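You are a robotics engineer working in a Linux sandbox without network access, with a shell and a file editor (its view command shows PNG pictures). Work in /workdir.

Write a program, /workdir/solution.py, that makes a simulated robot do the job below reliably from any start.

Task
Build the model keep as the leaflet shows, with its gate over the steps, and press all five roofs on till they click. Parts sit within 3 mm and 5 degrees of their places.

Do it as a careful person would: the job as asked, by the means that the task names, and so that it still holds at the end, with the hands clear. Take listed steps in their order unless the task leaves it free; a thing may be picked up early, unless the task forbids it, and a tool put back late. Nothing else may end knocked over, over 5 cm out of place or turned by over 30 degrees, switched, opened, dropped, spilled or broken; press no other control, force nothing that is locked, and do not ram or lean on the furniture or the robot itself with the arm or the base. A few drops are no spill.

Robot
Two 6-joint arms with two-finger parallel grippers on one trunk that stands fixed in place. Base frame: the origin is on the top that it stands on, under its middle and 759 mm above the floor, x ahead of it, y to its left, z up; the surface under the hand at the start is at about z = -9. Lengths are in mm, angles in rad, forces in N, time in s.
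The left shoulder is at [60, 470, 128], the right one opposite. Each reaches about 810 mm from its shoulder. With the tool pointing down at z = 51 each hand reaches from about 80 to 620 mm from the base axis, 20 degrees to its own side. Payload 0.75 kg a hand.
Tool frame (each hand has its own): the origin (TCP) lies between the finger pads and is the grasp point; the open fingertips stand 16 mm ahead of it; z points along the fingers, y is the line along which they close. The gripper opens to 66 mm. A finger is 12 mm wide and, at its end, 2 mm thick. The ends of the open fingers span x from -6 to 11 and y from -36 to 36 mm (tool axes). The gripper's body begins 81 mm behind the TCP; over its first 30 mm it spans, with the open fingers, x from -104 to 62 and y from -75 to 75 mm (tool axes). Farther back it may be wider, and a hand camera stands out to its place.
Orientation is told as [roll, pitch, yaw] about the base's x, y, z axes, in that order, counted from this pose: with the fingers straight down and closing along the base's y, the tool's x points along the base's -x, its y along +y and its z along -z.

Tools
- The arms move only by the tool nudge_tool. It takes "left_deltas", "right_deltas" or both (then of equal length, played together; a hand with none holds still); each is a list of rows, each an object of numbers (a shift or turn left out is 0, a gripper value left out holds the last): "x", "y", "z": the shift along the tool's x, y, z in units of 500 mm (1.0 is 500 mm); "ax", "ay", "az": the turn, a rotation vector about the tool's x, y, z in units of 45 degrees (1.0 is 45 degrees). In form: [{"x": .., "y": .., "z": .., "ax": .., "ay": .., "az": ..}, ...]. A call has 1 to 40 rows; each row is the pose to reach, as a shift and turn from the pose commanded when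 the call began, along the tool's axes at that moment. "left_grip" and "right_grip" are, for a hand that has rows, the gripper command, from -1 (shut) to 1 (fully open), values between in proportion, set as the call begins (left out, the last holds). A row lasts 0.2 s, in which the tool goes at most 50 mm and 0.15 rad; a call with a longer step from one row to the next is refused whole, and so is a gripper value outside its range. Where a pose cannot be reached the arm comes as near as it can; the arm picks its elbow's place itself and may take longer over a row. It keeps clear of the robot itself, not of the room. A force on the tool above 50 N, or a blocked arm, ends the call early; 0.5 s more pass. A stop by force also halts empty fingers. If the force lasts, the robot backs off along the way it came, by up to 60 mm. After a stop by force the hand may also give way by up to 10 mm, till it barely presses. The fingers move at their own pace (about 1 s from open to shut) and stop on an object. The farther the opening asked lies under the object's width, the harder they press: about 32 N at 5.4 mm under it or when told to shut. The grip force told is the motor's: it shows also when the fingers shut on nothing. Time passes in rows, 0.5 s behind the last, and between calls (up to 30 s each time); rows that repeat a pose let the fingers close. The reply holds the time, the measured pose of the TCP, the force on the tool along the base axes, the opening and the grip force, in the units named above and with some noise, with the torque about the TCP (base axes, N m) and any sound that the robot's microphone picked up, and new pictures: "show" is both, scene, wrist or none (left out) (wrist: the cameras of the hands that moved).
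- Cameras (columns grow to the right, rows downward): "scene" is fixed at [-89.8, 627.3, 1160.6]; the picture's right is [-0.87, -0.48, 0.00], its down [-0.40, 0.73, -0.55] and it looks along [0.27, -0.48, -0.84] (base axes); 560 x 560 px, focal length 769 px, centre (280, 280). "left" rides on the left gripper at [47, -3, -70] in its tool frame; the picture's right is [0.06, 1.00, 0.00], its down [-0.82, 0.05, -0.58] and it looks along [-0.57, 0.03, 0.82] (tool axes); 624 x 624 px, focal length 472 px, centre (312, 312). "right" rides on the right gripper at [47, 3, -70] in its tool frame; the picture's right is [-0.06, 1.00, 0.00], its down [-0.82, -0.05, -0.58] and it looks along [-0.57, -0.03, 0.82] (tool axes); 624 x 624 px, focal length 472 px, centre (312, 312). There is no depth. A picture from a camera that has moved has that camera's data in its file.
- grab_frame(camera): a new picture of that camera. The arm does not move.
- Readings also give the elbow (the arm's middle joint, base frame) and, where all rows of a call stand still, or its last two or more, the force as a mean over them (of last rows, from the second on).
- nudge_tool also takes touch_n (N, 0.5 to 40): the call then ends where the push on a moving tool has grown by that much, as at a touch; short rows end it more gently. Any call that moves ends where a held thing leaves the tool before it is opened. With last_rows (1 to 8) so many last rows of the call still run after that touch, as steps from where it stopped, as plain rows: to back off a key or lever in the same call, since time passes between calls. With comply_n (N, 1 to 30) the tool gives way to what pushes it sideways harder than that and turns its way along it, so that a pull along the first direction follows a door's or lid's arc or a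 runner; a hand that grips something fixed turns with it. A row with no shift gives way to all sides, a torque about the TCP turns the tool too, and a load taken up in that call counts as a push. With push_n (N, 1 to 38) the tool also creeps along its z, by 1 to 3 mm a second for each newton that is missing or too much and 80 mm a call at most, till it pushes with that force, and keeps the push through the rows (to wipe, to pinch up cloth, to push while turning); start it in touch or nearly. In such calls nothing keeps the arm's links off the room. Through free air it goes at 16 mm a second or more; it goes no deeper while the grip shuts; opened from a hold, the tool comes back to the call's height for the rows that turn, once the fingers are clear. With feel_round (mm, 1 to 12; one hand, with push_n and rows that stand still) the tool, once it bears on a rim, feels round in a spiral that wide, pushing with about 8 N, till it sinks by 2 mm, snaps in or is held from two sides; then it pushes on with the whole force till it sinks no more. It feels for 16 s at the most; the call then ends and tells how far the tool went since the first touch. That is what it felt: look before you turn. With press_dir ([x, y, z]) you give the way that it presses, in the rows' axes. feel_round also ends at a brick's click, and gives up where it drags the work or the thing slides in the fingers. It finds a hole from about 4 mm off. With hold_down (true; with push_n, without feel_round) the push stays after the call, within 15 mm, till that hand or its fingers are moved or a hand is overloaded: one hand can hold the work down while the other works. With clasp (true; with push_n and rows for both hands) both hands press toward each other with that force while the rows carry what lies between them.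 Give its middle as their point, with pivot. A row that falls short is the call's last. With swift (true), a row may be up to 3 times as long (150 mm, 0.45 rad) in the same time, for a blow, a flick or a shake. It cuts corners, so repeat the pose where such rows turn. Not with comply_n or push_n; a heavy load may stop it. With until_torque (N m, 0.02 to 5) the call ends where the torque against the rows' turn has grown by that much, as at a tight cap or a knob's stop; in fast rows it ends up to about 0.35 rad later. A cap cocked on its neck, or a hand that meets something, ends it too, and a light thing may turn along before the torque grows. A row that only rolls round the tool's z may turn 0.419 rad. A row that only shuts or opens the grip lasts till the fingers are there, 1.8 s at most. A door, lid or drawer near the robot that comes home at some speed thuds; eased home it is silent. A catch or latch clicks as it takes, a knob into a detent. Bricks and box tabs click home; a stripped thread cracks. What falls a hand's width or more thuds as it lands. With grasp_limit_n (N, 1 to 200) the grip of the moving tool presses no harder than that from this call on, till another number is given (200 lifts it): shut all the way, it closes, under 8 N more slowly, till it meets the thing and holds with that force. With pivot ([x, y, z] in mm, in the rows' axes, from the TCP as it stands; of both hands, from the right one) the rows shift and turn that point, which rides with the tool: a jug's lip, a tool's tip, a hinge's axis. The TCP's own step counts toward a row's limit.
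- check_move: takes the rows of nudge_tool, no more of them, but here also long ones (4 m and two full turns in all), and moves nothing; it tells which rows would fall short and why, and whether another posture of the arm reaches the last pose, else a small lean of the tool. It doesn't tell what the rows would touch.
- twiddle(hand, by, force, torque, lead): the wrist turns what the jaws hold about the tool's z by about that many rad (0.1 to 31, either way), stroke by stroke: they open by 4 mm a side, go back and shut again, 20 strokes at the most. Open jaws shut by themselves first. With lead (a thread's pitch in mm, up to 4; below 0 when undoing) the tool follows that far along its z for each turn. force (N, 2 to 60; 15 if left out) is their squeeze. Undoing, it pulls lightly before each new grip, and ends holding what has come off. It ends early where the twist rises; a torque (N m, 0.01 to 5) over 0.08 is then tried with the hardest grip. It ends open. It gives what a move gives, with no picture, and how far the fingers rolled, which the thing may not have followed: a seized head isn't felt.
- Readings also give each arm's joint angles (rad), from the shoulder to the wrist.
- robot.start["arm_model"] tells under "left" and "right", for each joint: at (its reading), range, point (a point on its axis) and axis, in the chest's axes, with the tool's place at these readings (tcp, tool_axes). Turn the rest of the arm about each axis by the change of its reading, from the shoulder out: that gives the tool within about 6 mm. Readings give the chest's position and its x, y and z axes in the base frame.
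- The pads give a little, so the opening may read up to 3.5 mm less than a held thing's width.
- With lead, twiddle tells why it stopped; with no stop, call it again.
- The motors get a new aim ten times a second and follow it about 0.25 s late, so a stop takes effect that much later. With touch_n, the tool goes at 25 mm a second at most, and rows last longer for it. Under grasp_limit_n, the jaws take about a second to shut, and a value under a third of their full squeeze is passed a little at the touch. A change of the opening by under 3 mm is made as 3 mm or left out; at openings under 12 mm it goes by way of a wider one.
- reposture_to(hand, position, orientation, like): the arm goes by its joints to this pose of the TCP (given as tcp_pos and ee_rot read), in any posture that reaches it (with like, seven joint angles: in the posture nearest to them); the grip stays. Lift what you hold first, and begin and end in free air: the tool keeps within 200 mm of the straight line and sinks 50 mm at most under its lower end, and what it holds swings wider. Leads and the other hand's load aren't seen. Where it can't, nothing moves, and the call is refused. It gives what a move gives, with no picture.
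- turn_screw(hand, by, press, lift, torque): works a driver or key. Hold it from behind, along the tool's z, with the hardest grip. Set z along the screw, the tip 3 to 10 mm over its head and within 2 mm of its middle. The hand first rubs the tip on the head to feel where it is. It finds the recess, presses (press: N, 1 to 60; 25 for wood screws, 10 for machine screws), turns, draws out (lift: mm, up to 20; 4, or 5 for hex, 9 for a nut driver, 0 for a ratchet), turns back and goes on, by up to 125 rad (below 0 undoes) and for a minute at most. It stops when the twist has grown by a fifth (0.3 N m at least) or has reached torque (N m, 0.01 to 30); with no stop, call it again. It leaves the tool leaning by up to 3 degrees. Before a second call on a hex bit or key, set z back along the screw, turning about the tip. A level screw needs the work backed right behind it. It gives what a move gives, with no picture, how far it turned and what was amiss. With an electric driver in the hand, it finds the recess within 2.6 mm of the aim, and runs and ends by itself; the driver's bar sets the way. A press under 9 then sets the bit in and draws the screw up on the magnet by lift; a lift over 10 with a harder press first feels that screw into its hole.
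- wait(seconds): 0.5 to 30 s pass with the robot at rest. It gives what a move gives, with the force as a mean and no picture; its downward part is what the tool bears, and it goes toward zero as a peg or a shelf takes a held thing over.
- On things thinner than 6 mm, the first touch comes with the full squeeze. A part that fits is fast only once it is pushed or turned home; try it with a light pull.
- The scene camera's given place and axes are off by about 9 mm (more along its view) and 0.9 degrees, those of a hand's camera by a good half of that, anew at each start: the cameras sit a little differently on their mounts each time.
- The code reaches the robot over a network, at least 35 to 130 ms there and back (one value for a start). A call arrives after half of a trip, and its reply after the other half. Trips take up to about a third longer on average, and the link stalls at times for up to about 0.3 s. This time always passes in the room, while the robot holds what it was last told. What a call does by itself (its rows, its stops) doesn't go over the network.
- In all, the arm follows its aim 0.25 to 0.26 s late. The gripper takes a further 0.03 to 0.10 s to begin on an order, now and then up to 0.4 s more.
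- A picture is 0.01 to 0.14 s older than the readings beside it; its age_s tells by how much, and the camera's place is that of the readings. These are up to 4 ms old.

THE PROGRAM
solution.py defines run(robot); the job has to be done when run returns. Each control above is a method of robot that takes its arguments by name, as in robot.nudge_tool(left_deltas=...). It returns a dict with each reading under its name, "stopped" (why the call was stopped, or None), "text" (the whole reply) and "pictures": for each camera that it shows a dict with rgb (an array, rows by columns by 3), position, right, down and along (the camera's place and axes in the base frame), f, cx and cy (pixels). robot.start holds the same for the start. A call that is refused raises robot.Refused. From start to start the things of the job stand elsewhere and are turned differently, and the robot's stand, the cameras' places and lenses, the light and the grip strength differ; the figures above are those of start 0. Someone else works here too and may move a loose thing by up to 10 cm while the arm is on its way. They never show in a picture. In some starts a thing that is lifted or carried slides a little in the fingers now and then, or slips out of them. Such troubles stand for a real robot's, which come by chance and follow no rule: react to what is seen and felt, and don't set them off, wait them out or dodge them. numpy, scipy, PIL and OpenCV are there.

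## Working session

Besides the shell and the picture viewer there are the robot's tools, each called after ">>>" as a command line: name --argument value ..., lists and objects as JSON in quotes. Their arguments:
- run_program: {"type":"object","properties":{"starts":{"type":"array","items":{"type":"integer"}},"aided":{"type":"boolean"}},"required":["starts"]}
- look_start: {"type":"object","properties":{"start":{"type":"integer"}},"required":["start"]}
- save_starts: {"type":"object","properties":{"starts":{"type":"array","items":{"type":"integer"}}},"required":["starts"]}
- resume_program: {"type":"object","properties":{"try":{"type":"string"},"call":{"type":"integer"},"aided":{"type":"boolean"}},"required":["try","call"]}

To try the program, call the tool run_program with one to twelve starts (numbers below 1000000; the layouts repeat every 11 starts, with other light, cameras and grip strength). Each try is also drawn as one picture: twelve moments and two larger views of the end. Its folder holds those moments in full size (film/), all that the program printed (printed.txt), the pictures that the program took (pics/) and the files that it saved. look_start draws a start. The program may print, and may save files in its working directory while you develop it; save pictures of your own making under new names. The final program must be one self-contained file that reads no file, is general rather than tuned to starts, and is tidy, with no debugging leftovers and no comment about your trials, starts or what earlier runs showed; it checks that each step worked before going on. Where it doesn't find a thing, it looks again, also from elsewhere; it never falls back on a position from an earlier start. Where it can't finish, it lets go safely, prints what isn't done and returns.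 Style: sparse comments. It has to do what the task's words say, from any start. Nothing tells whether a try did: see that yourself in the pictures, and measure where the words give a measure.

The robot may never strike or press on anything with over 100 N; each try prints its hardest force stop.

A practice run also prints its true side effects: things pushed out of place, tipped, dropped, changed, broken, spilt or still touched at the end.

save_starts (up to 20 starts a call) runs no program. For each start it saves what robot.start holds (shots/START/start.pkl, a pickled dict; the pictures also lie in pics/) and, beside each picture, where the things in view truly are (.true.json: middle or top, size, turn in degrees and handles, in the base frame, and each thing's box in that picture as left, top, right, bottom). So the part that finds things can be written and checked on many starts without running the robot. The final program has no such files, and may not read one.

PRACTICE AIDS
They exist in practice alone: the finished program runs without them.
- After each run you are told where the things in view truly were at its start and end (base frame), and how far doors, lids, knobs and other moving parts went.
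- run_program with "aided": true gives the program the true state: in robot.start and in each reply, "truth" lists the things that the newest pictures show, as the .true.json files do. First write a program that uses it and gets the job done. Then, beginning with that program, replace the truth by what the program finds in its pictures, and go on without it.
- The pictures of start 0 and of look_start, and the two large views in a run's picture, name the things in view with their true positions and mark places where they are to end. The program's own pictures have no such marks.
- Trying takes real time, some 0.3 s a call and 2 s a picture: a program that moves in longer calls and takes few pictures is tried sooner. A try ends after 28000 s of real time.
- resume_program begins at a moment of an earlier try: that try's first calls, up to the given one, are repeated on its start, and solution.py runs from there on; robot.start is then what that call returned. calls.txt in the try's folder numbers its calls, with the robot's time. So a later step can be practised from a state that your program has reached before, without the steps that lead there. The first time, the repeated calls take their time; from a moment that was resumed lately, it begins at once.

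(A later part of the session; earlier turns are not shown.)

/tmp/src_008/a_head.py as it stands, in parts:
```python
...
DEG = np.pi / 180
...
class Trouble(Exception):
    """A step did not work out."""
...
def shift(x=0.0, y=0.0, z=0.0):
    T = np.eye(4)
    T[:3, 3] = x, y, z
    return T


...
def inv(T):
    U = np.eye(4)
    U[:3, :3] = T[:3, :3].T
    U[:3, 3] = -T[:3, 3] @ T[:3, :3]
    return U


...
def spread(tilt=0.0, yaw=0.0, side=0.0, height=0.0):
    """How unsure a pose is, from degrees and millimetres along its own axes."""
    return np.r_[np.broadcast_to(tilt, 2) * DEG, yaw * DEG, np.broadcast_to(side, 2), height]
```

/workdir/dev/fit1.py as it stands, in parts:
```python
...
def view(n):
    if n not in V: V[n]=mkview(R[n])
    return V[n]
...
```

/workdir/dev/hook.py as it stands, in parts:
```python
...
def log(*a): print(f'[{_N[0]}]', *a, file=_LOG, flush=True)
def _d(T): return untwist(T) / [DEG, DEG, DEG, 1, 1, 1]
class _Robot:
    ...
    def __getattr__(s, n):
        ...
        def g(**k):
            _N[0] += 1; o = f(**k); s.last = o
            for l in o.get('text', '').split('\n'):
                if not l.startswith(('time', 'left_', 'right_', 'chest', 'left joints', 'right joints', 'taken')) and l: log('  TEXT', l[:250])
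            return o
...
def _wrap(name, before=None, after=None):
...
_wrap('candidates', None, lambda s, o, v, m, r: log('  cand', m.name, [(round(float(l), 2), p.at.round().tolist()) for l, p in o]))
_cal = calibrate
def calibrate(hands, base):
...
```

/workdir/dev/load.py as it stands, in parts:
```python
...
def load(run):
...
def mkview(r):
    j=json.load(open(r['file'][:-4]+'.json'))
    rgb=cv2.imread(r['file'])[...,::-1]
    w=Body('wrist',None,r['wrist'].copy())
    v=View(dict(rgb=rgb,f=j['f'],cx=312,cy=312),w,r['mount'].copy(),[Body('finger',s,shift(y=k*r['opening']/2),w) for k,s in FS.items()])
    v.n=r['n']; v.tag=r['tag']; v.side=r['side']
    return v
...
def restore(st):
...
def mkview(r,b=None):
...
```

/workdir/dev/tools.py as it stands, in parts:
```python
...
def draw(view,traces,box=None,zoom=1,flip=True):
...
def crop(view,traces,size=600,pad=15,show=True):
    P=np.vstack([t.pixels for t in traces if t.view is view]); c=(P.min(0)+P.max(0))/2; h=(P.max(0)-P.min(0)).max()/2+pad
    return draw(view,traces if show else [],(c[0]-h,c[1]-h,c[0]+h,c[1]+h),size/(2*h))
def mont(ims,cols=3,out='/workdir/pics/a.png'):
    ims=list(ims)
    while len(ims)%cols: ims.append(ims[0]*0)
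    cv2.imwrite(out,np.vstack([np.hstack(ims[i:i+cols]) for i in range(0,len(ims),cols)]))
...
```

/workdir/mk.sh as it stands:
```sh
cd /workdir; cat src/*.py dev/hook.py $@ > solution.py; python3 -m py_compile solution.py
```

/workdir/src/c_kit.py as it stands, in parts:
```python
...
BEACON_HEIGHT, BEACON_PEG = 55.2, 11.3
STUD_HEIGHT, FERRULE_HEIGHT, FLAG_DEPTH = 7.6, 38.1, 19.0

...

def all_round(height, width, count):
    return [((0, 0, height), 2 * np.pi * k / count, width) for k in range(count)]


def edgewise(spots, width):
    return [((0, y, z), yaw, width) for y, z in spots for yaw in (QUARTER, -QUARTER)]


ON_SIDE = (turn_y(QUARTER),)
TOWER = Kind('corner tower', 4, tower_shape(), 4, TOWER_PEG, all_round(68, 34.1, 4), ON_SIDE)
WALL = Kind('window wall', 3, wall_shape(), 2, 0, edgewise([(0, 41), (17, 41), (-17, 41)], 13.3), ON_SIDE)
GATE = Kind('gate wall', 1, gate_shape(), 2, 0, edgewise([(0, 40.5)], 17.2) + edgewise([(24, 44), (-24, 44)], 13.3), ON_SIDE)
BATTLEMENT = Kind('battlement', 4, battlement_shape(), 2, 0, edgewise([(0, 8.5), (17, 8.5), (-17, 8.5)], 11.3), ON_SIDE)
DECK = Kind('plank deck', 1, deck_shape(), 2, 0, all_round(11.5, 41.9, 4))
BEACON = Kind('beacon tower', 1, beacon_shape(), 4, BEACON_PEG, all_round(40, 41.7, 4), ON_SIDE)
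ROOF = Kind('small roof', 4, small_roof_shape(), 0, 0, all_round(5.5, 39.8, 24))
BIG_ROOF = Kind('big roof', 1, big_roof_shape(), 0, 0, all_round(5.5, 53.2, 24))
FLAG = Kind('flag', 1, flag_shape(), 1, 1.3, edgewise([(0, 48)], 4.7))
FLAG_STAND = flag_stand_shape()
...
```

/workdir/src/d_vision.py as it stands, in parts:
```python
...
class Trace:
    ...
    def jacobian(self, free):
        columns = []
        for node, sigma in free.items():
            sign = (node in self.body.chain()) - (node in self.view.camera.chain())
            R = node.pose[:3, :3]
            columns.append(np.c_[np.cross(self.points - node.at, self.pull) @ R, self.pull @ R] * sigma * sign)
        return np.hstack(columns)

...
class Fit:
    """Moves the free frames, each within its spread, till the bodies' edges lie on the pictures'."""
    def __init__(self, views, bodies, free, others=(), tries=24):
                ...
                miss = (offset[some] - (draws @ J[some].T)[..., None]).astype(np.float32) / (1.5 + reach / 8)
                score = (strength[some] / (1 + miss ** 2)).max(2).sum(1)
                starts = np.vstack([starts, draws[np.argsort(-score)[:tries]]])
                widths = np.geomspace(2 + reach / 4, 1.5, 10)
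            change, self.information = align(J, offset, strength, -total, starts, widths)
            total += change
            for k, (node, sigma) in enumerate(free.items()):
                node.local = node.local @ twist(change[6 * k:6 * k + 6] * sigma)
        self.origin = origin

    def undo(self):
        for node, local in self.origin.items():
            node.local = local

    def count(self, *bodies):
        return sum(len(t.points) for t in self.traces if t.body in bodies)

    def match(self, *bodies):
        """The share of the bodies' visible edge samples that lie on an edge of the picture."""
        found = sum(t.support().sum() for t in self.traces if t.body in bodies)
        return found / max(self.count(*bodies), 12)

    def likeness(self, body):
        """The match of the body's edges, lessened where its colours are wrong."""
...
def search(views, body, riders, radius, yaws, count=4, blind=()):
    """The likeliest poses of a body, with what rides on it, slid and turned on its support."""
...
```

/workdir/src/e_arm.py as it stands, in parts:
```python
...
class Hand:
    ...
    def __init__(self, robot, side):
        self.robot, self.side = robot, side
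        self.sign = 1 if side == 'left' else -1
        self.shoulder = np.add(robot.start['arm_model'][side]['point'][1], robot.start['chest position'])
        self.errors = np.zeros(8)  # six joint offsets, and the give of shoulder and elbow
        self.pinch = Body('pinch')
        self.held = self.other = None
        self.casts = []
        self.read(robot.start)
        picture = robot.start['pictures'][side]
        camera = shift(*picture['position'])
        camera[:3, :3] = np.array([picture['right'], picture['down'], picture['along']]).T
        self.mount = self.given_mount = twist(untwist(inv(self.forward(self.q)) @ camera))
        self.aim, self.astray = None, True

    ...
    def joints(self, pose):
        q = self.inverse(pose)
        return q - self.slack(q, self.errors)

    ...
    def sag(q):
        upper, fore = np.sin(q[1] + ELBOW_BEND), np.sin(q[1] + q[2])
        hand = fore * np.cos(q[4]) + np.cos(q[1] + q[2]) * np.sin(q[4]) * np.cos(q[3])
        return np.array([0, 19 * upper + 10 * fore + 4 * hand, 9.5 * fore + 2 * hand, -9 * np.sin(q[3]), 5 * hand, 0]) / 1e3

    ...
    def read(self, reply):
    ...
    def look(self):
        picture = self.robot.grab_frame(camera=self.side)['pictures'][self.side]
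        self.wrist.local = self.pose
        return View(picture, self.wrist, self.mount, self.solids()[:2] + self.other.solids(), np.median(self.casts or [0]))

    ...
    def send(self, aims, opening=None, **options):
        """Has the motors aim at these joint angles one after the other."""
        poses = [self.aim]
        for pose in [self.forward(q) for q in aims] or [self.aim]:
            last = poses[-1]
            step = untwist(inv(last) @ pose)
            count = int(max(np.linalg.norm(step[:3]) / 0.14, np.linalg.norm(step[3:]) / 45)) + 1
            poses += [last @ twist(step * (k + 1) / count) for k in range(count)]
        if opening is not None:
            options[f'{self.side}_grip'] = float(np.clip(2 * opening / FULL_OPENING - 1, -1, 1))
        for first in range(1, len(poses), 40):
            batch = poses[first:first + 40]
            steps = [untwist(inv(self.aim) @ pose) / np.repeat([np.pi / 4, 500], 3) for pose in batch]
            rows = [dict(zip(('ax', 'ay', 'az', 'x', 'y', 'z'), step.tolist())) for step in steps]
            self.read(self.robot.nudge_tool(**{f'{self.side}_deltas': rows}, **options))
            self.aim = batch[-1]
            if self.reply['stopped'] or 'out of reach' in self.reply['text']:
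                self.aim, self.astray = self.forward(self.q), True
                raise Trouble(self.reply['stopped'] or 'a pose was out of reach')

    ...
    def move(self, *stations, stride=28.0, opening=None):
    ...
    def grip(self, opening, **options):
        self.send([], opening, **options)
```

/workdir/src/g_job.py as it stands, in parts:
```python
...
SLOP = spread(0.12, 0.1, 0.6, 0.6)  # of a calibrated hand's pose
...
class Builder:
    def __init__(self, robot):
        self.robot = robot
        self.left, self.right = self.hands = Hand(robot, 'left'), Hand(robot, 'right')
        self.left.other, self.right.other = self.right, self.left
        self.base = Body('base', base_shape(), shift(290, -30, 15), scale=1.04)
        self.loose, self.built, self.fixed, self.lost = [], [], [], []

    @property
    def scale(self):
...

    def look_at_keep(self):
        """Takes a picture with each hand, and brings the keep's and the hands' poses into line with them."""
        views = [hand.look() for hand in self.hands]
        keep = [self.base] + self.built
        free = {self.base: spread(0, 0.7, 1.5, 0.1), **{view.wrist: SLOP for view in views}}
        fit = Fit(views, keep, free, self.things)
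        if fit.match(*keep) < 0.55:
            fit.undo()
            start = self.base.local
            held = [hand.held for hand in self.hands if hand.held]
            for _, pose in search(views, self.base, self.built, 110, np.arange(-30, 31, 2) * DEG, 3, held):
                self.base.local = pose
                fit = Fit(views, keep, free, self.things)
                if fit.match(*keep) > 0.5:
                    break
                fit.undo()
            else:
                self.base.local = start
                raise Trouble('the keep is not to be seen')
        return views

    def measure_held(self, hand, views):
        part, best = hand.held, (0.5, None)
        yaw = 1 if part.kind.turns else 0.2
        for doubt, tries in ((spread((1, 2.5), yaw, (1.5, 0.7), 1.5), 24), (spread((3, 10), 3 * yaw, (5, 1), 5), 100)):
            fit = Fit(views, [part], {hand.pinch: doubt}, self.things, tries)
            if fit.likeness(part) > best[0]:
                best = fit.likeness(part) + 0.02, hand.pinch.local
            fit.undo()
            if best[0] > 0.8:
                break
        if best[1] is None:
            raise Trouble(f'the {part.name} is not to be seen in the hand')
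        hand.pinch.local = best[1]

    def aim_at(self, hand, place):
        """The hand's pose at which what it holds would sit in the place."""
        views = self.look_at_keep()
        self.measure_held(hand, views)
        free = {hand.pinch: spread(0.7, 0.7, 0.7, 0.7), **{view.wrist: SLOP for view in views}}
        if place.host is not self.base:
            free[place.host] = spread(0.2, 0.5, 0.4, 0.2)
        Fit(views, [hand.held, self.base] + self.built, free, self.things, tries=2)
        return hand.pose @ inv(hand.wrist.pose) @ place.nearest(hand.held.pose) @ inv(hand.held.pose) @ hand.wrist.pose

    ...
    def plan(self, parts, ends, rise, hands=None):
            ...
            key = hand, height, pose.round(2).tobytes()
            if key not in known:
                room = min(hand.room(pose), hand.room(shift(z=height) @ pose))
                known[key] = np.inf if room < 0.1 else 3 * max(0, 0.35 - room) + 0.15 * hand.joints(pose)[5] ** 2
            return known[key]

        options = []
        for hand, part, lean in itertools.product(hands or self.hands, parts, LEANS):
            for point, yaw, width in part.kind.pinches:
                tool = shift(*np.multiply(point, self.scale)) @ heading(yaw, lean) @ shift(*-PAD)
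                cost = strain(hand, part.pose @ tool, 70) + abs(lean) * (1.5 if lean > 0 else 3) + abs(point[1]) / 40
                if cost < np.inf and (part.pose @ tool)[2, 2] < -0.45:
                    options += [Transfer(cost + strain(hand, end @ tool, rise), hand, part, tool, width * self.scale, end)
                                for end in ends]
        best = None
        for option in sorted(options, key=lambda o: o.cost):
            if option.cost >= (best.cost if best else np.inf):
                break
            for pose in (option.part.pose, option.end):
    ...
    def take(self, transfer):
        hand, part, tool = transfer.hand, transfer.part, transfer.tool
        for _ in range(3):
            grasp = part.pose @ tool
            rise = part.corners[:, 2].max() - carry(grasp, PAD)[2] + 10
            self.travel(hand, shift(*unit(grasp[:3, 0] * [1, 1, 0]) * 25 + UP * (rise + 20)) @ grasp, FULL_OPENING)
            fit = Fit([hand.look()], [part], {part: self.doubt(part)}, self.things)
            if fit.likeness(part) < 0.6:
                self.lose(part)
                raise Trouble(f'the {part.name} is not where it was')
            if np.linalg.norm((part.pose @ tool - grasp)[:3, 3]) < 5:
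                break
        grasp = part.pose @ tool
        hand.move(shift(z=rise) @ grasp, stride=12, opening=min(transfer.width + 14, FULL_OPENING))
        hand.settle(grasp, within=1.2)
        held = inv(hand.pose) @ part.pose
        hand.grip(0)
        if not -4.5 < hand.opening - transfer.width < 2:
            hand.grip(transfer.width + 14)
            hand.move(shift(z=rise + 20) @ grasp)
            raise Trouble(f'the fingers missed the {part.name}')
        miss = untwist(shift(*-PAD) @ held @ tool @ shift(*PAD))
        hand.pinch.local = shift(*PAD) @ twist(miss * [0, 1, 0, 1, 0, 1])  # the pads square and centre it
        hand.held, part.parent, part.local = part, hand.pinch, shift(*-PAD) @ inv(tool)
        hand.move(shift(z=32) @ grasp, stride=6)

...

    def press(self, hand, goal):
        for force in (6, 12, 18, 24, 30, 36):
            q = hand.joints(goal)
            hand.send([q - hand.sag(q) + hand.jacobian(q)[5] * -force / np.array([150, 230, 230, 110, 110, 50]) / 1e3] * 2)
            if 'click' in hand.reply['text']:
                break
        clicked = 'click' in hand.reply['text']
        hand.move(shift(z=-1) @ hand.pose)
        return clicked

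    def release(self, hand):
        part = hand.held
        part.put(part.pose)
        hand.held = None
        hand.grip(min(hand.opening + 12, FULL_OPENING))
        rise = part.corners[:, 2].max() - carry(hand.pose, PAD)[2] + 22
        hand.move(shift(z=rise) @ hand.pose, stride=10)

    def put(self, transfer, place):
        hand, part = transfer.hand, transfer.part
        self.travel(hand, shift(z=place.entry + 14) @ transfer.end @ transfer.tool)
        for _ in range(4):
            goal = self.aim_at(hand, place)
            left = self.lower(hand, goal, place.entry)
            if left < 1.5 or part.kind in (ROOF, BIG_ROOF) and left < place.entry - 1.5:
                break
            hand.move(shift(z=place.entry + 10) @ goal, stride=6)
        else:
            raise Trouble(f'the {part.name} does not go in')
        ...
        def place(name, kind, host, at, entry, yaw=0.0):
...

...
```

```bash
cd /workdir && cat > dev/lg.sh <<'E'
# usage: lg.sh run from to
awk -v a=$2 -v b=$3 '/^\[/{n=substr($1,2,length($1)-2)+0; if(n>=a&&n<=b)print}' /workdir/runs/$1/dev.txt | grep -v Traceback | sed 's/ wrist \[.*//; s/  */ /g; s/\[ /[/g; s/ \]/]/g; s/ t [0-9]* cpu.*//' | cut -c1-${4:-150}
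E
grep "==" runs/010_start7/dev.txt | sed 's/  */ /g; s/pinch.*q/q/' | cut -c1-150 | tail -16; sh dev/lg.sh 010_start7 490 600 | grep -v "look_at_keep\|cand\|missing"
```

```text
[207] == left wall left window wall [359.4 335. -2.4] cost 0.43 lean -0 q [-1. 0.5 1.4 -0. 1.3 -1.2] room 0.66 t 356 cpu 36
[233] == front wall left gate wall [306.8 341.5 -2.4] cost 0.28 lean -0 q [-1.2 0.7 1.1 -0. 1.4 0.2] room 0.51 t 401 cpu 37
[258] == deck right plank deck [ 396.9 -227.5 -2.9] cost 0.19 lean -0 q [ 1.1 0.6 1.1 -0. 1.5 1.1] room 0.55 t 443 cpu 38
[277] == bench left battlement [188.3 220.8 -4.7] cost 0.47 lean 5 q [-1.1 0.6 1. -0. 1.4 0.4] room 0.52 t 474 cpu 40
[297] == right battlement right battlement [307.9 -12.6 95.3] cost 0.65 lean -0 q [ 1. 0.4 1.4 -0. 1.3 1. ] room 0.75 t 502 cpu 42
[321] == back battlement left battlement [238.9 215.2 -2.7] cost 0.78 lean 10 q [-1. 0.7 0.9 -0.1 1.4 0.5] room 0.46 t 535 cpu 43
[341] == left battlement left battlement [204.9 354.2 -2.3] cost 0.57 lean -0 q [-1. 0.5 1.3 -0. 1.4 -1.2] room 0.69 t 566 cpu 45
[361] == front battlement left battlement [255.2 347.9 -1.9] cost 0.40 lean -0 q [-1.2 0.6 1. -0. 1.5 0.2] room 0.53 t 603 cpu 46
[383] == beacon tower right beacon tower [ 482.3 -347.5 9.5] cost 0.17 lean 5 q [ 1.1 0.6 1. 0. 1.5 -0.5] room 0.62 t 646 cpu 48
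[404] == front left roof right small roof [ 221.8 -220.9 -4.1] cost 0.46 lean 5 q [ 1.2 0.7 0.9 -0. 1.5 -0.1] room 0.52 t 693 cpu 50
[431] == back left roof right small roof [ 242.7 -290.3 -3.5] cost 1.51 lean 25 q [ 1. 0.6 1. 0.1 1.1 -0.4] room 0.52 t 754 cpu 53
[459] == front right roof right small roof [ 283.7 -426.6 -3.3] cost 0.25 lean -0 q [ 1.1 0.3 1.5 -0. 1.3 -0.2] room 0.81 t 814 cpu 55
[490] == back right roof right small roof [ 263.2 -358.2 -3.1] cost 0.27 lean -0 q [ 0.9 0.6 1.1 -0. 1.5 -0.4] room 0.60 t 875 cpu 57
[520] == big roof right big roof [ 402.4 -371.9 -3.2] cost 0.27 lean 5 q [ 1.1 0.5 1. 0. 1.6 -0.5] room 0.57 t 935 cpu 59
[548] == flag right flag [ 341.8 -392.7 -3.2] cost 1.17 lean 20 q [ 1. 0.4 1. 0.2 1.5 -0.6] room 0.65 t 995 cpu 61
[557] == flag right flag [ 343.2 -384.7 -1. ] cost 1.18 lean 20 q [ 1. 0.4 1. 0.2 1.5 -0.6] room 0.65 t 1011 cpu 63
[490] fit put small roof 233 match 0.91 like 0.91 small roof [-0. -0.2 -0. 0.1 0. -0.1]
[490] == back right roof right small roof [263.2 -358.2 -3.1] cost 0.27 lean -0 pinch [0. 0. 6.1] q [0.9 0.6 1.1 -0. 1.5 -0.4] room 0.60
[494] fit take small roof 114 match 0.96 like 0.96 small roof [0. 0.1 0. 1.9 6.1 0.5]
[496] fit take small roof 113 match 0.98 like 0.98 small roof [0. 0.1 0. -0. -0.5 -0.]
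[503] took w 41.8 of 44.0 [0. -0.2 0. -1.2 0. -0.6] 30.8
[506] fit measure_held small roof 193 match 0.81 like 0.81 pinch [0. -0.5 -0. 0.8 0.1 -0.9]
[506] fit aim_at small roof 2260 match 0.81 like 0.84 pinch [0. 0.2 0. -0. -0. 0.1]
[507] settle aim [-0.6 -0.7 3.5] at [-0.3 -0.3 12.2] F [0.3 1.3 1.5] w 41.8
[508] lower aim [-0.8 -0.8 -5.1] at [-0.2 -1.1 5.4] F [-3. -2. 0.9] w 41.8
[509] lower aim [-1. -0.6 -10.3] at [0.3 -0.6 0.7] F [0.2 1.5 3.8] w 41.8
[509] lower -> 0.7228690656540664
[510] press aim [-1.3 -1.2 -9.] at [-0.2 -1. 1.] F [-2.3 -2.7 1.9] w 41.8
[511] press aim [-2.6 -2.5 -18.] at [-0.1 -1. 0.6] F [0.4 0.6 6.8] w 41.8
[512] press aim [-4.1 -3.9 -26.9] at [-0.1 -1.1 0.5] F [1.3 1.6 15.5] w 41.8
[513] press aim [-5.6 -5.4 -35.8] at [0.1 -0.9 0.4] F [0.5 1.1 21.7] w 41.8
[514] press aim [-7.3 -7. -44.6] at [0.1 -0.9 0.4] F [0.5 0.8 26.7] w 41.8
[515] TEXT heard: snap
[515] press aim [-9.1 -8.8 -53.3] at [0.5 -0.7 -0.6] F [0.2 -0.5 30.1] w 41.8
[516] press aim [-0.2 -1.4 -4.4] at [-0. -0.1 -0.7] F [0.9 2. 4.6] w 41.8
[516] press -> False
[520] fit put small roof 167 match 0.93 like 0.93 small roof [0. -0.1 0. 0.2 0.3 -0.5]
[520] == big roof right big roof [402.4 -371.9 -3.2] cost 0.27 lean 5 pinch [0. 0. 6.1] q [1.1 0.5 1. 0. 1.6 -0.5] room 0.57
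[523] fit take big roof 173 match 0.99 like 0.99 big roof [0.1 -0.1 -0. 1.3 6.2 0.4]
[525] fit take big roof 173 match 0.98 like 0.98 big roof [-0. -0. 0. 0.1 -0.1 0.3]
[530] took w 57.8 of 58.8 [0. -0.2 0. -0.8 0. 0.3] 30.9
[533] fit measure_held big roof 334 match 0.94 like 0.94 pinch [0.1 -0.3 -0. 0.3 -0. -0.8]
[533] fit aim_at big roof 2684 match 0.82 like 0.94 pinch [-0. 0. 0. -0. -0. 0.]
[534] settle aim [-0.8 -0.5 10.2] at [-0.1 -0.6 12.2] F [2.4 4.2 1.4] w 57.8
[535] settle aim [-1.1 0.4 8.1] at [0.1 -0.6 10.6] F [2.6 3.7 1.5] w 57.8
[536] lower aim [-0.8 -0.7 0.6] at [0.5 -0.4 0.7] F [4. 6.8 5.] w 57.8
[537] lower aim [-1. -0.3 -7.3] at [0.4 -0.5 0.8] F [3. 5.4 9.1] w 57.8
[537] lower -> 0.8137790749601095
[538] press aim [-0.5 -0.8 -9.5] at [-0.1 -1.1 0.8] F [1. 1.7 6.1] w 57.8
[539] press aim [-1.2 -1.7 -19.] at [-0.1 -1.1 1.1] F [0.8 1. 9.2] w 57.8
[540] press aim [-1.9 -2.8 -28.4] at [-0.3 -1.3 0.5] F [0.5 0. 16.4] w 57.8
[541] press aim [-2.7 -4. -37.8] at [-0.2 -1.4 0.4] F [-0.8 -2.6 20.3] w 57.8
[542] TEXT heard: snap
[542] press aim [-3.6 -5.3 -47.2] at [-0.4 -1.3 -0.] F [0.9 -0.3 26.4] w 57.8
[543] press aim [-4.6 -6.8 -56.4] at [-0.1 -0.9 -0.3] F [-1.9 -5.5 28.3] w 57.8
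[544] press aim [-0.7 -1.7 -2.4] at [-0.6 -1.1 -0.3] F [0.3 3.2 3.6] w 57.8
[544] press -> False
[548] fit put big roof 363 match 0.89 like 0.89 big roof [0. 0.1 0. -0.3 0. -0.1]
[548] == flag right flag [341.8 -392.7 -3.2] cost 1.17 lean 20 pinch [0. 0. 53.] q [1. 0.4 1. 0.2 1.5 -0.6] room 0.65
[551] fit take flag 105 match 0.59 like 0.59 flag [-0.7 -0.7 0.1 3.7 0.7 -0.]
[551] TROUBLE take the flag is not where it was
[557] == flag right flag [343.2 -384.7 -1.] cost 1.18 lean 20 pinch [0. 0. 53.] q [1. 0.4 1. 0.2 1.5 -0.6] room 0.65
[560] fit take flag 105 match 0.89 like 0.89 flag [0.2 2.4 -0.8 -1.7 0.4 0.]
[564] took w 3.7 of 5.2 [0. -0.2 0. -0.8 0. 1.] 31.2
[567] fit measure_held flag 156 match 0.85 like 0.85 pinch [-0.4 1.2 -0.7 0.5 -0.1 -1.1]
[567] fit aim_at flag 2396 match 0.83 like 0.87 pinch [0.1 -0. -0. -0. 0. -0.]
[568] settle aim [0.1 -2.5 27.4] at [0.3 0.5 23.5] F [3.9 6.4 4.2] w 3.7
[569] lower aim [-1. -1.5 16.2] at [0.2 0.1 13.7] F [3.8 6.3 3.3] w 3.7
[570] lower aim [-0.8 -1.3 5.] at [0.6 -0.3 2.2] F [3.6 5.5 2.3] w 3.7
[571] lower aim [-1.5 -1.2 -0.9] at [-0.3 -0.8 -2.4] F [3.9 5.9 3.7] w 3.7
[571] lower -> -2.435198672454419
[575] fit put flag 150 match 0.82 like 0.82 flag [2.4 0.5 -0.2 -0.2 -1.3 -1.2]
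[577] END built 20
```

View /workdir/runs/010_start7/film.png

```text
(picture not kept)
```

```bash
cd /workdir && sh dev/lg.sh 010_start4 52 90 | grep -v "cand\|missing"; echo; sh dev/lg.sh 010_start6 130 190 | grep "TEXT\|TROUB\|reset\|==\|cand\|took\|fit take"; echo; grep -h "TEXT" runs/010_start[27]/dev.txt | tr '\n' ' '; sh dev/lg.sh 010_start2 400 540 | grep -B1 -A1 "TEXT\|==" | grep -v "^--\|fit take" | cut -c1-110
```

```text
[52] == back right tower left corner tower [429.6 362.8 16.5] cost 0.82 lean 25 pinch [0. 0. 73.1] q [-1.1 0.7 1. -0.1 1. 0.4] room 0.48
[55] fit take corner tower 262 match 0.92 like 0.92 corner tower [0.2 0.1 0.1 -1. 1.2 1.1]
[59] took w 36.2 of 36.7 [0. -0.1 0. 0.3 0. 0.7] 33.2
[62] fit look_at_keep base 513 match 0.95 like 0.95 base [0. 0. 0.4 -0.4 -0.9 -0.]
[62] fit measure_held corner tower 599 match 0.53 like 0.51 pinch [-0.8 1. -0.1 -2.6 0.1 -1.9]
[62] fit measure_held corner tower 599 match 0.54 like 0.51 pinch [-0.9 1. -0.1 -2.7 0.1 -1.9]
[62] fit aim_at corner tower 1116 match 0.72 like 0.51 pinch [-0. 0.1 0.1 -0.1 -0.1 0.2]
[63] settle aim [2.1 1.8 22.8] at [-0. -0.3 20.5] F [2.6 -5.7 1.7] w 36.2
[64] settle aim [-0. 1.2 14.5] at [-0.1 -0.2 20.6] F [1.2 -3.3 4.1] w 36.2
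[65] settle aim [0.1 0.5 10.8] at [-0.1 -0. 20.5] F [-3. 5.5 0.] w 36.2
[66] settle aim [0.1 0.2 11.] at [-0.2 0.3 20.5] F [-3.9 6. 0.4] w 36.2
[67] lower aim [-0.5 1.2 1.3] at [0.7 -1.5 20.5] F [0.3 -0.8 9.3] w 36.2
[68] lower aim [3.2 2. -1.8] at [0.6 -2. 20.1] F [-1. -0.4 10.] w 36.2
[69] lower aim [-4.4 0.7 -1.8] at [0.9 -2.3 20.5] F [0.6 -0.6 9.8] w 36.2
[70] lower aim [-0.6 3.8 -2.2] at [0.6 -2. 20.2] F [0.1 -0.1 8.4] w 36.2
[71] lower aim [-1.7 -2.9 3.3] at [0.4 -2.7 20.6] F [-4.2 8.5 5.9] w 36.2
[71] lower -> 20.605225776711762
[74] fit look_at_keep base 518 match 0.93 like 0.93 base [0. 0. -0.3 0.5 -1.7 -0.]
[74] fit measure_held corner tower 593 match 0.56 like 0.53 pinch [0.1 -2. -0.2 0.3 -0.1 -2.6]
[74] fit measure_held corner tower 593 match 0.56 like 0.53 pinch [0.1 -2.1 -0.2 0.3 -0.1 -2.6]
[74] fit aim_at corner tower 1116 match 0.74 like 0.54 pinch [0.1 -0. 0.2 0.1 -0. -0.1]
[75] settle aim [-2.1 -1.5 13.3] at [0.2 -0. 22.3] F [-5.1 8.8 0.8] w 36.2
[76] settle aim [-1.3 0.9 9.3] at [-0.1 -0.1 22.3] F [-0.9 1.7 3.9] w 36.2
[77] settle aim [0.7 1.4 9.2] at [-0.2 -0.1 22.3] F [-0.8 2.6 3.8] w 36.2
[78] settle aim [0.8 1.4 9.2] at [0.1 -1. 22.6] F [1.2 -0.9 6.] w 36.2
[79] lower aim [-0.5 1.1 1.7] at [0.3 -2. 22.5] F [2.7 -1.6 10.4] w 36.2
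[80] lower aim [3.2 2.2 -2.] at [0.5 -2. 22.5] F [-1.9 4. 8.5] w 36.2
[81] lower aim [-4.4 0.6 -1.9] at [0.1 -2.1 22.4] F [-0.2 0.8 11.5] w 36.2
[82] lower aim [-0.4 3. -2.] at [-0. -1.7 22.3] F [2.3 -4.2 12.6] w 36.2
[83] lower aim [-1.6 -2.8 3.2] at [0.2 -2.7 22.4] F [-4.8 8.9 4.6] w 36.2
[83] lower -> 22.403865198720226
[86] fit look_at_keep base 535 match 0.91 like 0.91 base [0. 0. -0.4 0.5 -2.1 -0.]
[86] fit measure_held corner tower 587 match 0.52 like 0.47 pinch [0.1 -2.4 -0.1 0.1 0.1 0.5]
[86] fit measure_held corner tower 587 match 0.52 like 0.47 pinch [0.1 -2.4 -0.1 0.1 0.1 0.5]
[86] TROUBLE put the corner tower is not to be seen in the hand
[86] END built 0

[140] == bench left window wall [296.9 183.9 -2.6] cost 0.37 lean 10 pinch [0. 0. 43.1] q [-1.1 0.6 1.2 -0. 1.1 0.4] room 0.54
[143] fit take window wall 201 match 0.93 like 0.93 window wall [0.2 0.1 0.4 0.7 1.2 0.1]
[148] took w 13.0 of 14.0 [0. -0. 0. 0.6 0. 0.6] 33.2
[149] TEXT stopped in row 4 (left hand): the held thing left the tool; the commanded pose is now the measured one
[149] TROUBLE travel stopped in row 4 (left hand): the held thing left the tool; the commanded pose is now the measured one
[151] reset left [-0.2 0.1 0. 0.7 0.9 -0.]
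[157] cand window wall []
[157] cand battlement [(0.85, [247.0, 180.0, -3.0]), (0.85, [200.0, 177.0, -4.0])]
[163] cand window wall []
[163] cand battlement [(0.78, [247.0, 180.0, -3.0]), (0.82, [238.0, 308.0, -3.0])]
[169] cand window wall []
[169] == bench left window wall [346.7 187.8 -2.5] cost 0.39 lean 10 pinch [0. 0. 43.1] q [-1.1 0.6 1.2 -0. 1.1 0.4] room 0.54
[172] fit take window wall 197 match 0.48 like 0.48 window wall [0.1 -0.1 -0. 2. 1.5 -0.6]
[172] TROUBLE take the window wall is not where it was
[178] cand window wall []
[184] cand window wall []
[190] cand window wall []
[190] == bench left window wall [337.5 314.9 -2.6] cost 0.49 lean 10 pinch [0. 0. 43.1] q [-1.1 0.6 1.2 -0. 1.1 0.4] room 0.54

[420]   TEXT heard: snap [448]   TEXT heard: snap [476]   TEXT heard: snap [504]   TEXT heard: snap [425]   TEXT heard: snap [454]   TEXT heard: snap [484]   TEXT heard: snap [515]   TEXT heard: snap [542]   TEXT heard: snap [401] fit put beacon tower 453 match 0.70 like 0.70 beacon tower [-0.2 -0.5 0.2 0.3 -0.4 -0.]
[401] == front left roof right small roof [219.1 -293.2 -3.8] cost 0.41 lean 5 pinch [0. 0. 6.1] q [1.2 0.6 1.
[419] press aim [-1.5 -3.8 -19.9] at [0.1 -1.1 0.9] F [-0.9 -0.7 8.2] w 42.9
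[420] TEXT heard: snap
[420] press aim [-2.3 -6. -29.8] at [0.1 -1. -0.1] F [-0.1 1.4 15.4] w 42.9
[428] fit put small roof 221 match 0.88 like 0.88 small roof [0.3 -0.4 0. 0. -0. -0.4]
[428] == back left roof right small roof [210.7 -221.5 -4.4] cost 1.20 lean 20 pinch [0. 0. 6.1] q [1. 0.6 1. 
[447] press aim [-1.4 -2.3 -12.6] at [-1. -1.4 0.3] F [-2.5 -3.8 1.5] w 42.0
[448] TEXT heard: snap
[448] press aim [-3. -4.8 -25.2] at [-0.9 -1.5 -0.8] F [-2.4 -2.9 8.6] w 41.8
[457] fit put small roof 246 match 0.87 like 0.87 small roof [-0.2 0.5 -0. -0.1 -0.1 -0.]
[457] == front right roof right small roof [226.9 -364.5 -3.3] cost 0.26 lean -0 pinch [0. 0. 6.1] q [1.1 0.2 
[475] press aim [-1. -1.9 -6.6] at [0.9 0.2 1.] F [-0.4 0.7 6.1] w 42.9
[476] TEXT heard: snap
[476] press aim [-2. -3.8 -13.2] at [0.5 -0.7 0.1] F [-0.5 0.4 9.] w 42.9
[485] fit put small roof 222 match 0.93 like 0.93 small roof [0.3 -0.2 -0. 0.3 0.1 -0.2]
[485] == back right roof right small roof [235. -435.8 -3.2] cost 0.31 lean -0 pinch [0. 0. 6.1] q [0.8 0.5 1.
[503] lower aim [-1.1 -0.7 -3.] at [0.6 -0.4 3.2] F [2.4 2.4 -0.2] w 41.5
[504] TEXT heard: snap
[504] lower aim [-1.3 -0.6 -10.2] at [0.3 0.1 -0.7] F [3.4 2.7 9.3] w 41.5
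```

```bash
cd /workdir && sh dev/lg.sh 010_start2 504 516; cat > /tmp/a.py <<'E'
exec(open('/workdir/dev/load.py').read())
ims=[]
A=load('/workdir/runs/010_start4'); R=[r for r in A if r['n'] in (61,62)]
b=restore(R[0]['state']); V=[mkview(r,b) for r in R]; p=b.left.held
f=Fit(V,[p],{b.left.pinch:spread((1,2.5),1,(1.5,.7),1.5)},b.things)
ims+=[crop(v,f.traces,480) for v in V]+[crop(V[1],f.traces,480,show=False)]
A=load('/workdir/runs/010_start6'); ims+=[draw(mkview(r),[],zoom=480/624) for r in A if r['n'] in (153,155,157,172)]
A=load('/workdir/runs/010_start2'); ims+=[draw(mkview(r),[],zoom=480/624) for r in A if 505<r['n']<519][:2]
mont(ims,3)
E
python3 /tmp/a.py
```

```text
[504] TEXT heard: snap
[504] lower aim [-1.3 -0.6 -10.2] at [0.3 0.1 -0.7] F [3.4 2.7 9.3] w 41.5
[504] lower -> -0.7347427573641596
[505] press aim [-1.3 -1.4 -8.7] at [0. -0.2 -0.7] F [0.6 -0.2 3.4] w 41.5
[506] press aim [-2.6 -2.8 -17.3] at [0. -0.8 -0.8] F [-2.8 -2.7 7.] w 41.5
[507] press aim [-4. -4.4 -25.9] at [-0.1 -1. -3.2] F [-1.6 -1.6 13.7] w 41.8
[508] press aim [-5.6 -6. -34.4] at [0. -0.8 -6.5] F [1.4 0.6 17.9] w 41.8
[509] press aim [-7.2 -7.8 -42.9] at [-0.4 -0.7 -8.5] F [1.5 2.4 22.1] w 41.2
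[510] press aim [-8.9 -9.7 -51.2] at [-0. -1.1 -8.5] F [3.2 3. 31.8] w 41.2
[511] press aim [-0.8 -1.9 -12.8] at [-0. -0.5 -8.5] F [0.8 2.5 6.1] w 41.2
[511] press -> False
[515] fit look_at_keep base 2099 match 0.72 like 0.24 base [0. 0. -0.9 -2.1 0.1 0.]
[515] fit put small roof 218 match 0.29 like 0.14 small roof [0.4 0.2 -0. -0.1 -0.1 -2.]
[515] TROUBLE put the small roof is gone
```

View /workdir/pics/a.png

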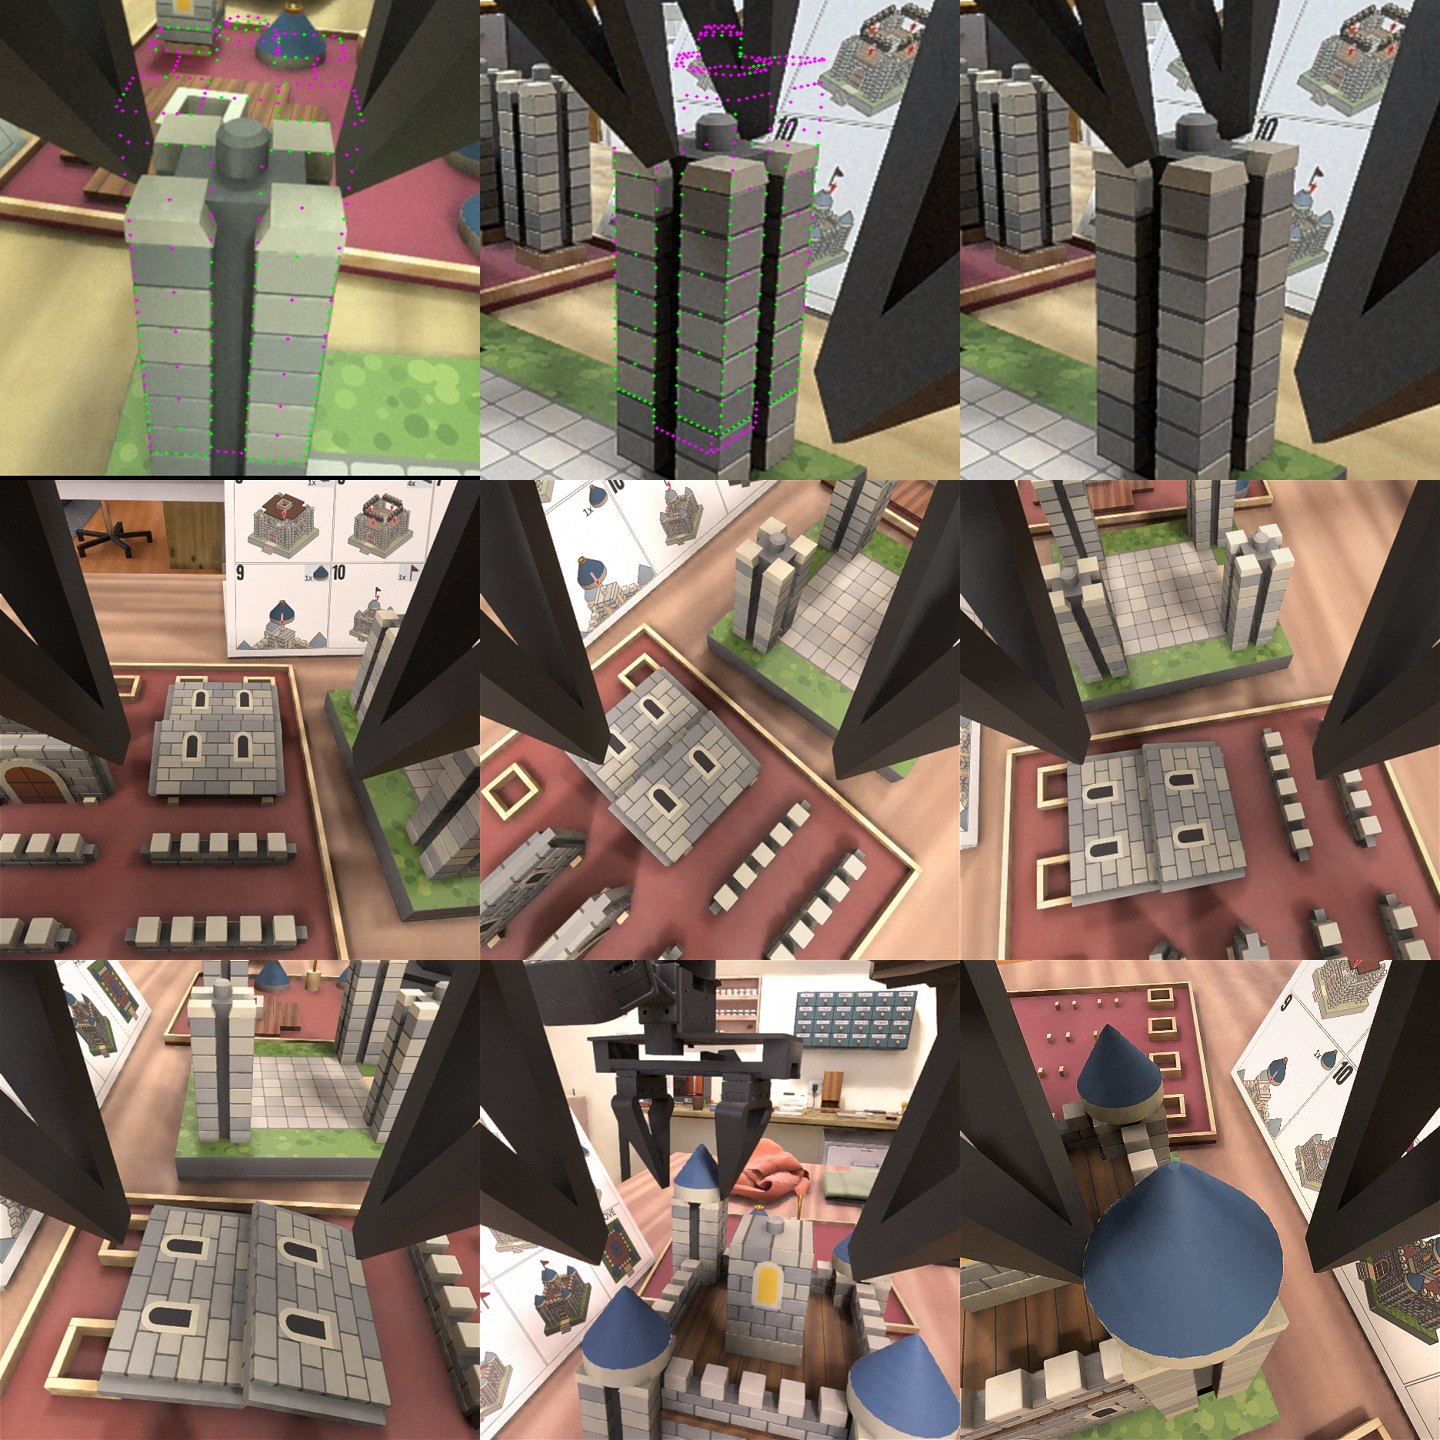

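```bash
cd /workdir && grep -h "look_at_keep" runs/010_start[27]/dev.txt | awk '{printf "%s/%s ",$5,$7}'; python3 - <<'E'
p='src/g_job.py'; s=open(p).read()
a=s.index('    def look_at_keep(self'); b=s.index('    def aim_at(self')
s=s[:a]+'''    def look_at_keep(self):
        """Takes a picture with each hand, and brings the keep's and the hands' poses into line with them."""
        views = [hand.look() for hand in self.hands]
        keep, start = [self.base] + self.built, self.base.local
        held = [hand.held for hand in self.hands if hand.held]

        def guesses():
            yield start, spread(0, 0.7, 1.5, 0.1)
            yield start, spread(0, 2, 5, 0.1)
            for _, pose in search(views, self.base, self.built, 110, np.arange(-30, 31, 2) * DEG, 3, held):
                yield pose, spread(0, 1, 2, 0.1)

        best = None
        for self.base.local, doubt in guesses():
            fit = Fit(views, keep, {self.base: doubt, **{view.wrist: SLOP for view in views}}, self.things)
            fit.undo()
            self.base.local = start
            if not best or fit.match(*keep) > best.match(*keep) + 0.01:
                best = fit
            if best.match(*keep) > self.usual_match - 0.04:
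                break
        if best.match(*keep) < 0.65:
            raise Trouble('the keep is not to be seen')
        best.redo()
        self.usual_match = max(best.match(*keep), 0.8)
        return views

    def measure_held(self, hand, views):
        part, start, best = hand.held, hand.pinch.pose, (0.55, None)
        yaw = 1 if part.kind.turns else 0.2
        for sunk in (None, 0, 8, 16, 24, 32, 40):
            hand.pinch.put(shift(z=-(sunk or 0)) @ start, hand.wrist)
            doubt = spread((1, 2.5), yaw, (1.5, 0.7), 1.5) if sunk is None else spread((2, 8), 2 * yaw, (4, 1), 4)
            fit = Fit(views, [part], {hand.pinch: doubt}, self.things, 24 if sunk is None else 60)
            if fit.likeness(part) > best[0]:
                best = fit.likeness(part) + 0.02, fit
            if best[0] > 0.8:
                break
        hand.pinch.put(start, hand.wrist)
        if not best[1]:
            raise Trouble(f'the {part.name} is not to be seen in the hand')
        best[1].redo()

'''+s[b:]
s=s.replace("        self.loose, self.built, self.fixed, self.lost = [], [], [], []\n","        self.loose, self.built, self.fixed, self.lost = [], [], [], []\n        self.usual_match = 0.9\n")
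a=s.index('    def press(self'); b=s.index('    def release(self')
s=s[:a]+'''    def press(self, hand, goal):
        q, rest = hand.joints(goal), hand.pose
        for force in range(6, 56, 6):
            if hand.snapped or (rest - hand.pose)[2, 3] > 3 or hand.reply[f'{hand.side}_wrist_force'][2] > 38:
                break
            hand.send([q - hand.sag(q) + hand.jacobian(q)[5] * -force / np.array([150, 230, 230, 110, 110, 50]) / 1e3] * 2)
        hand.move(shift(z=-1) @ hand.pose)
        return hand.snapped

'''+s[b:]
s=s.replace("""        hand.grip(0)
""","""        hand.grip(0)
        hand.snapped = False
""")
s=s.replace("shift(z=place.entry + 14) @ transfer.end","shift(z=place.entry + 22) @ transfer.end")
s=s.replace("""            for point, yaw, width in part.kind.pinches:
""","""            for point, yaw, width in part.kind.pinches:
                off = np.linalg.norm(np.subtract(point, part.kind.pinches[0][0]))
""").replace("abs(point[1]) / 40","off / 40")
open(p,'w').write(s)
p='src/d_vision.py'; s=open(p).read()
s=s.replace("""        self.origin = origin
""","""        self.origin, self.result = origin, {node: node.local for node in free}
""").replace("""    def count(self, *bodies):""","""    def redo(self):
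        for node, local in self.result.items():
            node.local = local

    def count(self, *bodies):""")
open(p,'w').write(s)
p='src/e_arm.py'; s=open(p).read()
s=s.replace("""            self.aim = batch[-1]
""","""            self.aim = batch[-1]
            self.snapped |= any(sound in self.reply['text'].partition('heard:')[2] for sound in ('snap', 'click'))
""").replace("self.aim, self.astray = None, True","self.aim, self.astray, self.snapped = None, True, False")
open(p,'w').write(s)
p='src/c_kit.py'; s=open(p).read()
s=s.replace("7.6, 38.1, 19.0","7.6, 38.1, 21.5")
s=s.replace("""def all_round(height, width, count):
    return [((0, 0, height), 2 * np.pi * k / count, width) for k in range(count)]""","""def all_round(heights, width, count):
    return [((0, 0, z), 2 * np.pi * k / count, width) for z in heights for k in range(count)]""")
s=s.replace("all_round(68,","all_round((46, 57, 68),").replace("all_round(11.5,","all_round([10.5],").replace("all_round(40,","all_round((27, 40),").replace("all_round(5.5,","all_round([5],")
s=s.replace("edgewise([(0, 41), (17, 41), (-17, 41)], 13.3)","edgewise([(0, 30), (0, 41), (17, 41), (-17, 41)], 13.3)")
s=s.replace("edgewise([(0, 40.5)], 17.2)","edgewise([(0, 30), (0, 40)], 17.2)")
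s=s.replace("edgewise([(0, 8.5), (17, 8.5), (-17, 8.5)]","edgewise([(0, 7), (17, 7), (-17, 7)]")
s=s.replace("edgewise([(0, 48)], 4.7)","edgewise([(0, 36), (0, 48)], 4.7)")
open(p,'w').write(s)
p='dev/hook.py'; s=open(p).read()
s=s.replace("""            _N[0] += 1; o = f(**k); s.last = o
""","""            _N[0] += 1; o = f(**k); s.last = o
            if o.get('stopped'): log('  STOP time', o['time'], {h.side: (h.pose[:3, 3], o[h.side + '_tcp_pos'], h.held and h.held.name) for h in _B[0].hands if h.side + '_deltas' in k})
""")
s=s.replace("_cal = calibrate","_wrap('measure_held', lambda s, h, v: setattr(h, 'was', h.held.pose), lambda s, o, h, v: log('  SLID', h.held.name, _d(inv(h.was) @ h.held.pose)) if np.abs(_d(inv(h.was) @ h.held.pose)).max() > 3 else 0)\n_cal = calibrate")
open(p,'w').write(s)
E
sh mk.sh
```

```text
480/0.99 418/0.99 671/0.95 644/0.95 1261/0.92 1358/0.91 1406/0.87 1551/0.88 1554/0.86 1638/0.87 1651/0.90 1646/0.86 1455/0.81 1596/0.82 1786/0.88 1811/0.89 1642/0.89 1541/0.87 2015/0.88 2048/0.88 1089/0.86 1193/0.86 199/0.90 377/0.85 1339/0.78 1476/0.76 1487/0.83 1598/0.83 2043/0.83 2287/0.82 2226/0.80 2533/0.79 2114/0.81 2177/0.80 1805/0.77 1515/0.78 2932/0.80 3057/0.80 2231/0.74 2099/0.72 528/0.99 494/0.99 739/0.97 690/0.97 1349/0.92 1421/0.92 1455/0.92 1596/0.93 1387/0.90 1444/0.89 1888/0.88 1806/0.90 1793/0.88 1624/0.87 1625/0.88 1499/0.89 2069/0.86 2087/0.87 1039/0.88 1203/0.86 1588/0.88 1662/0.88 1823/0.87 1932/0.87 1742/0.80 1836/0.81 1543/0.83 1640/0.83 2121/0.86 2341/0.86 2279/0.85 2609/0.81 2401/0.78 2433/0.78 1665/0.80 1672/0.82 2585/0.80 2998/0.80 2075/0.80 2239/0.80 2347/0.80 2646/0.79 2239/0.82 2205/0.83 
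```

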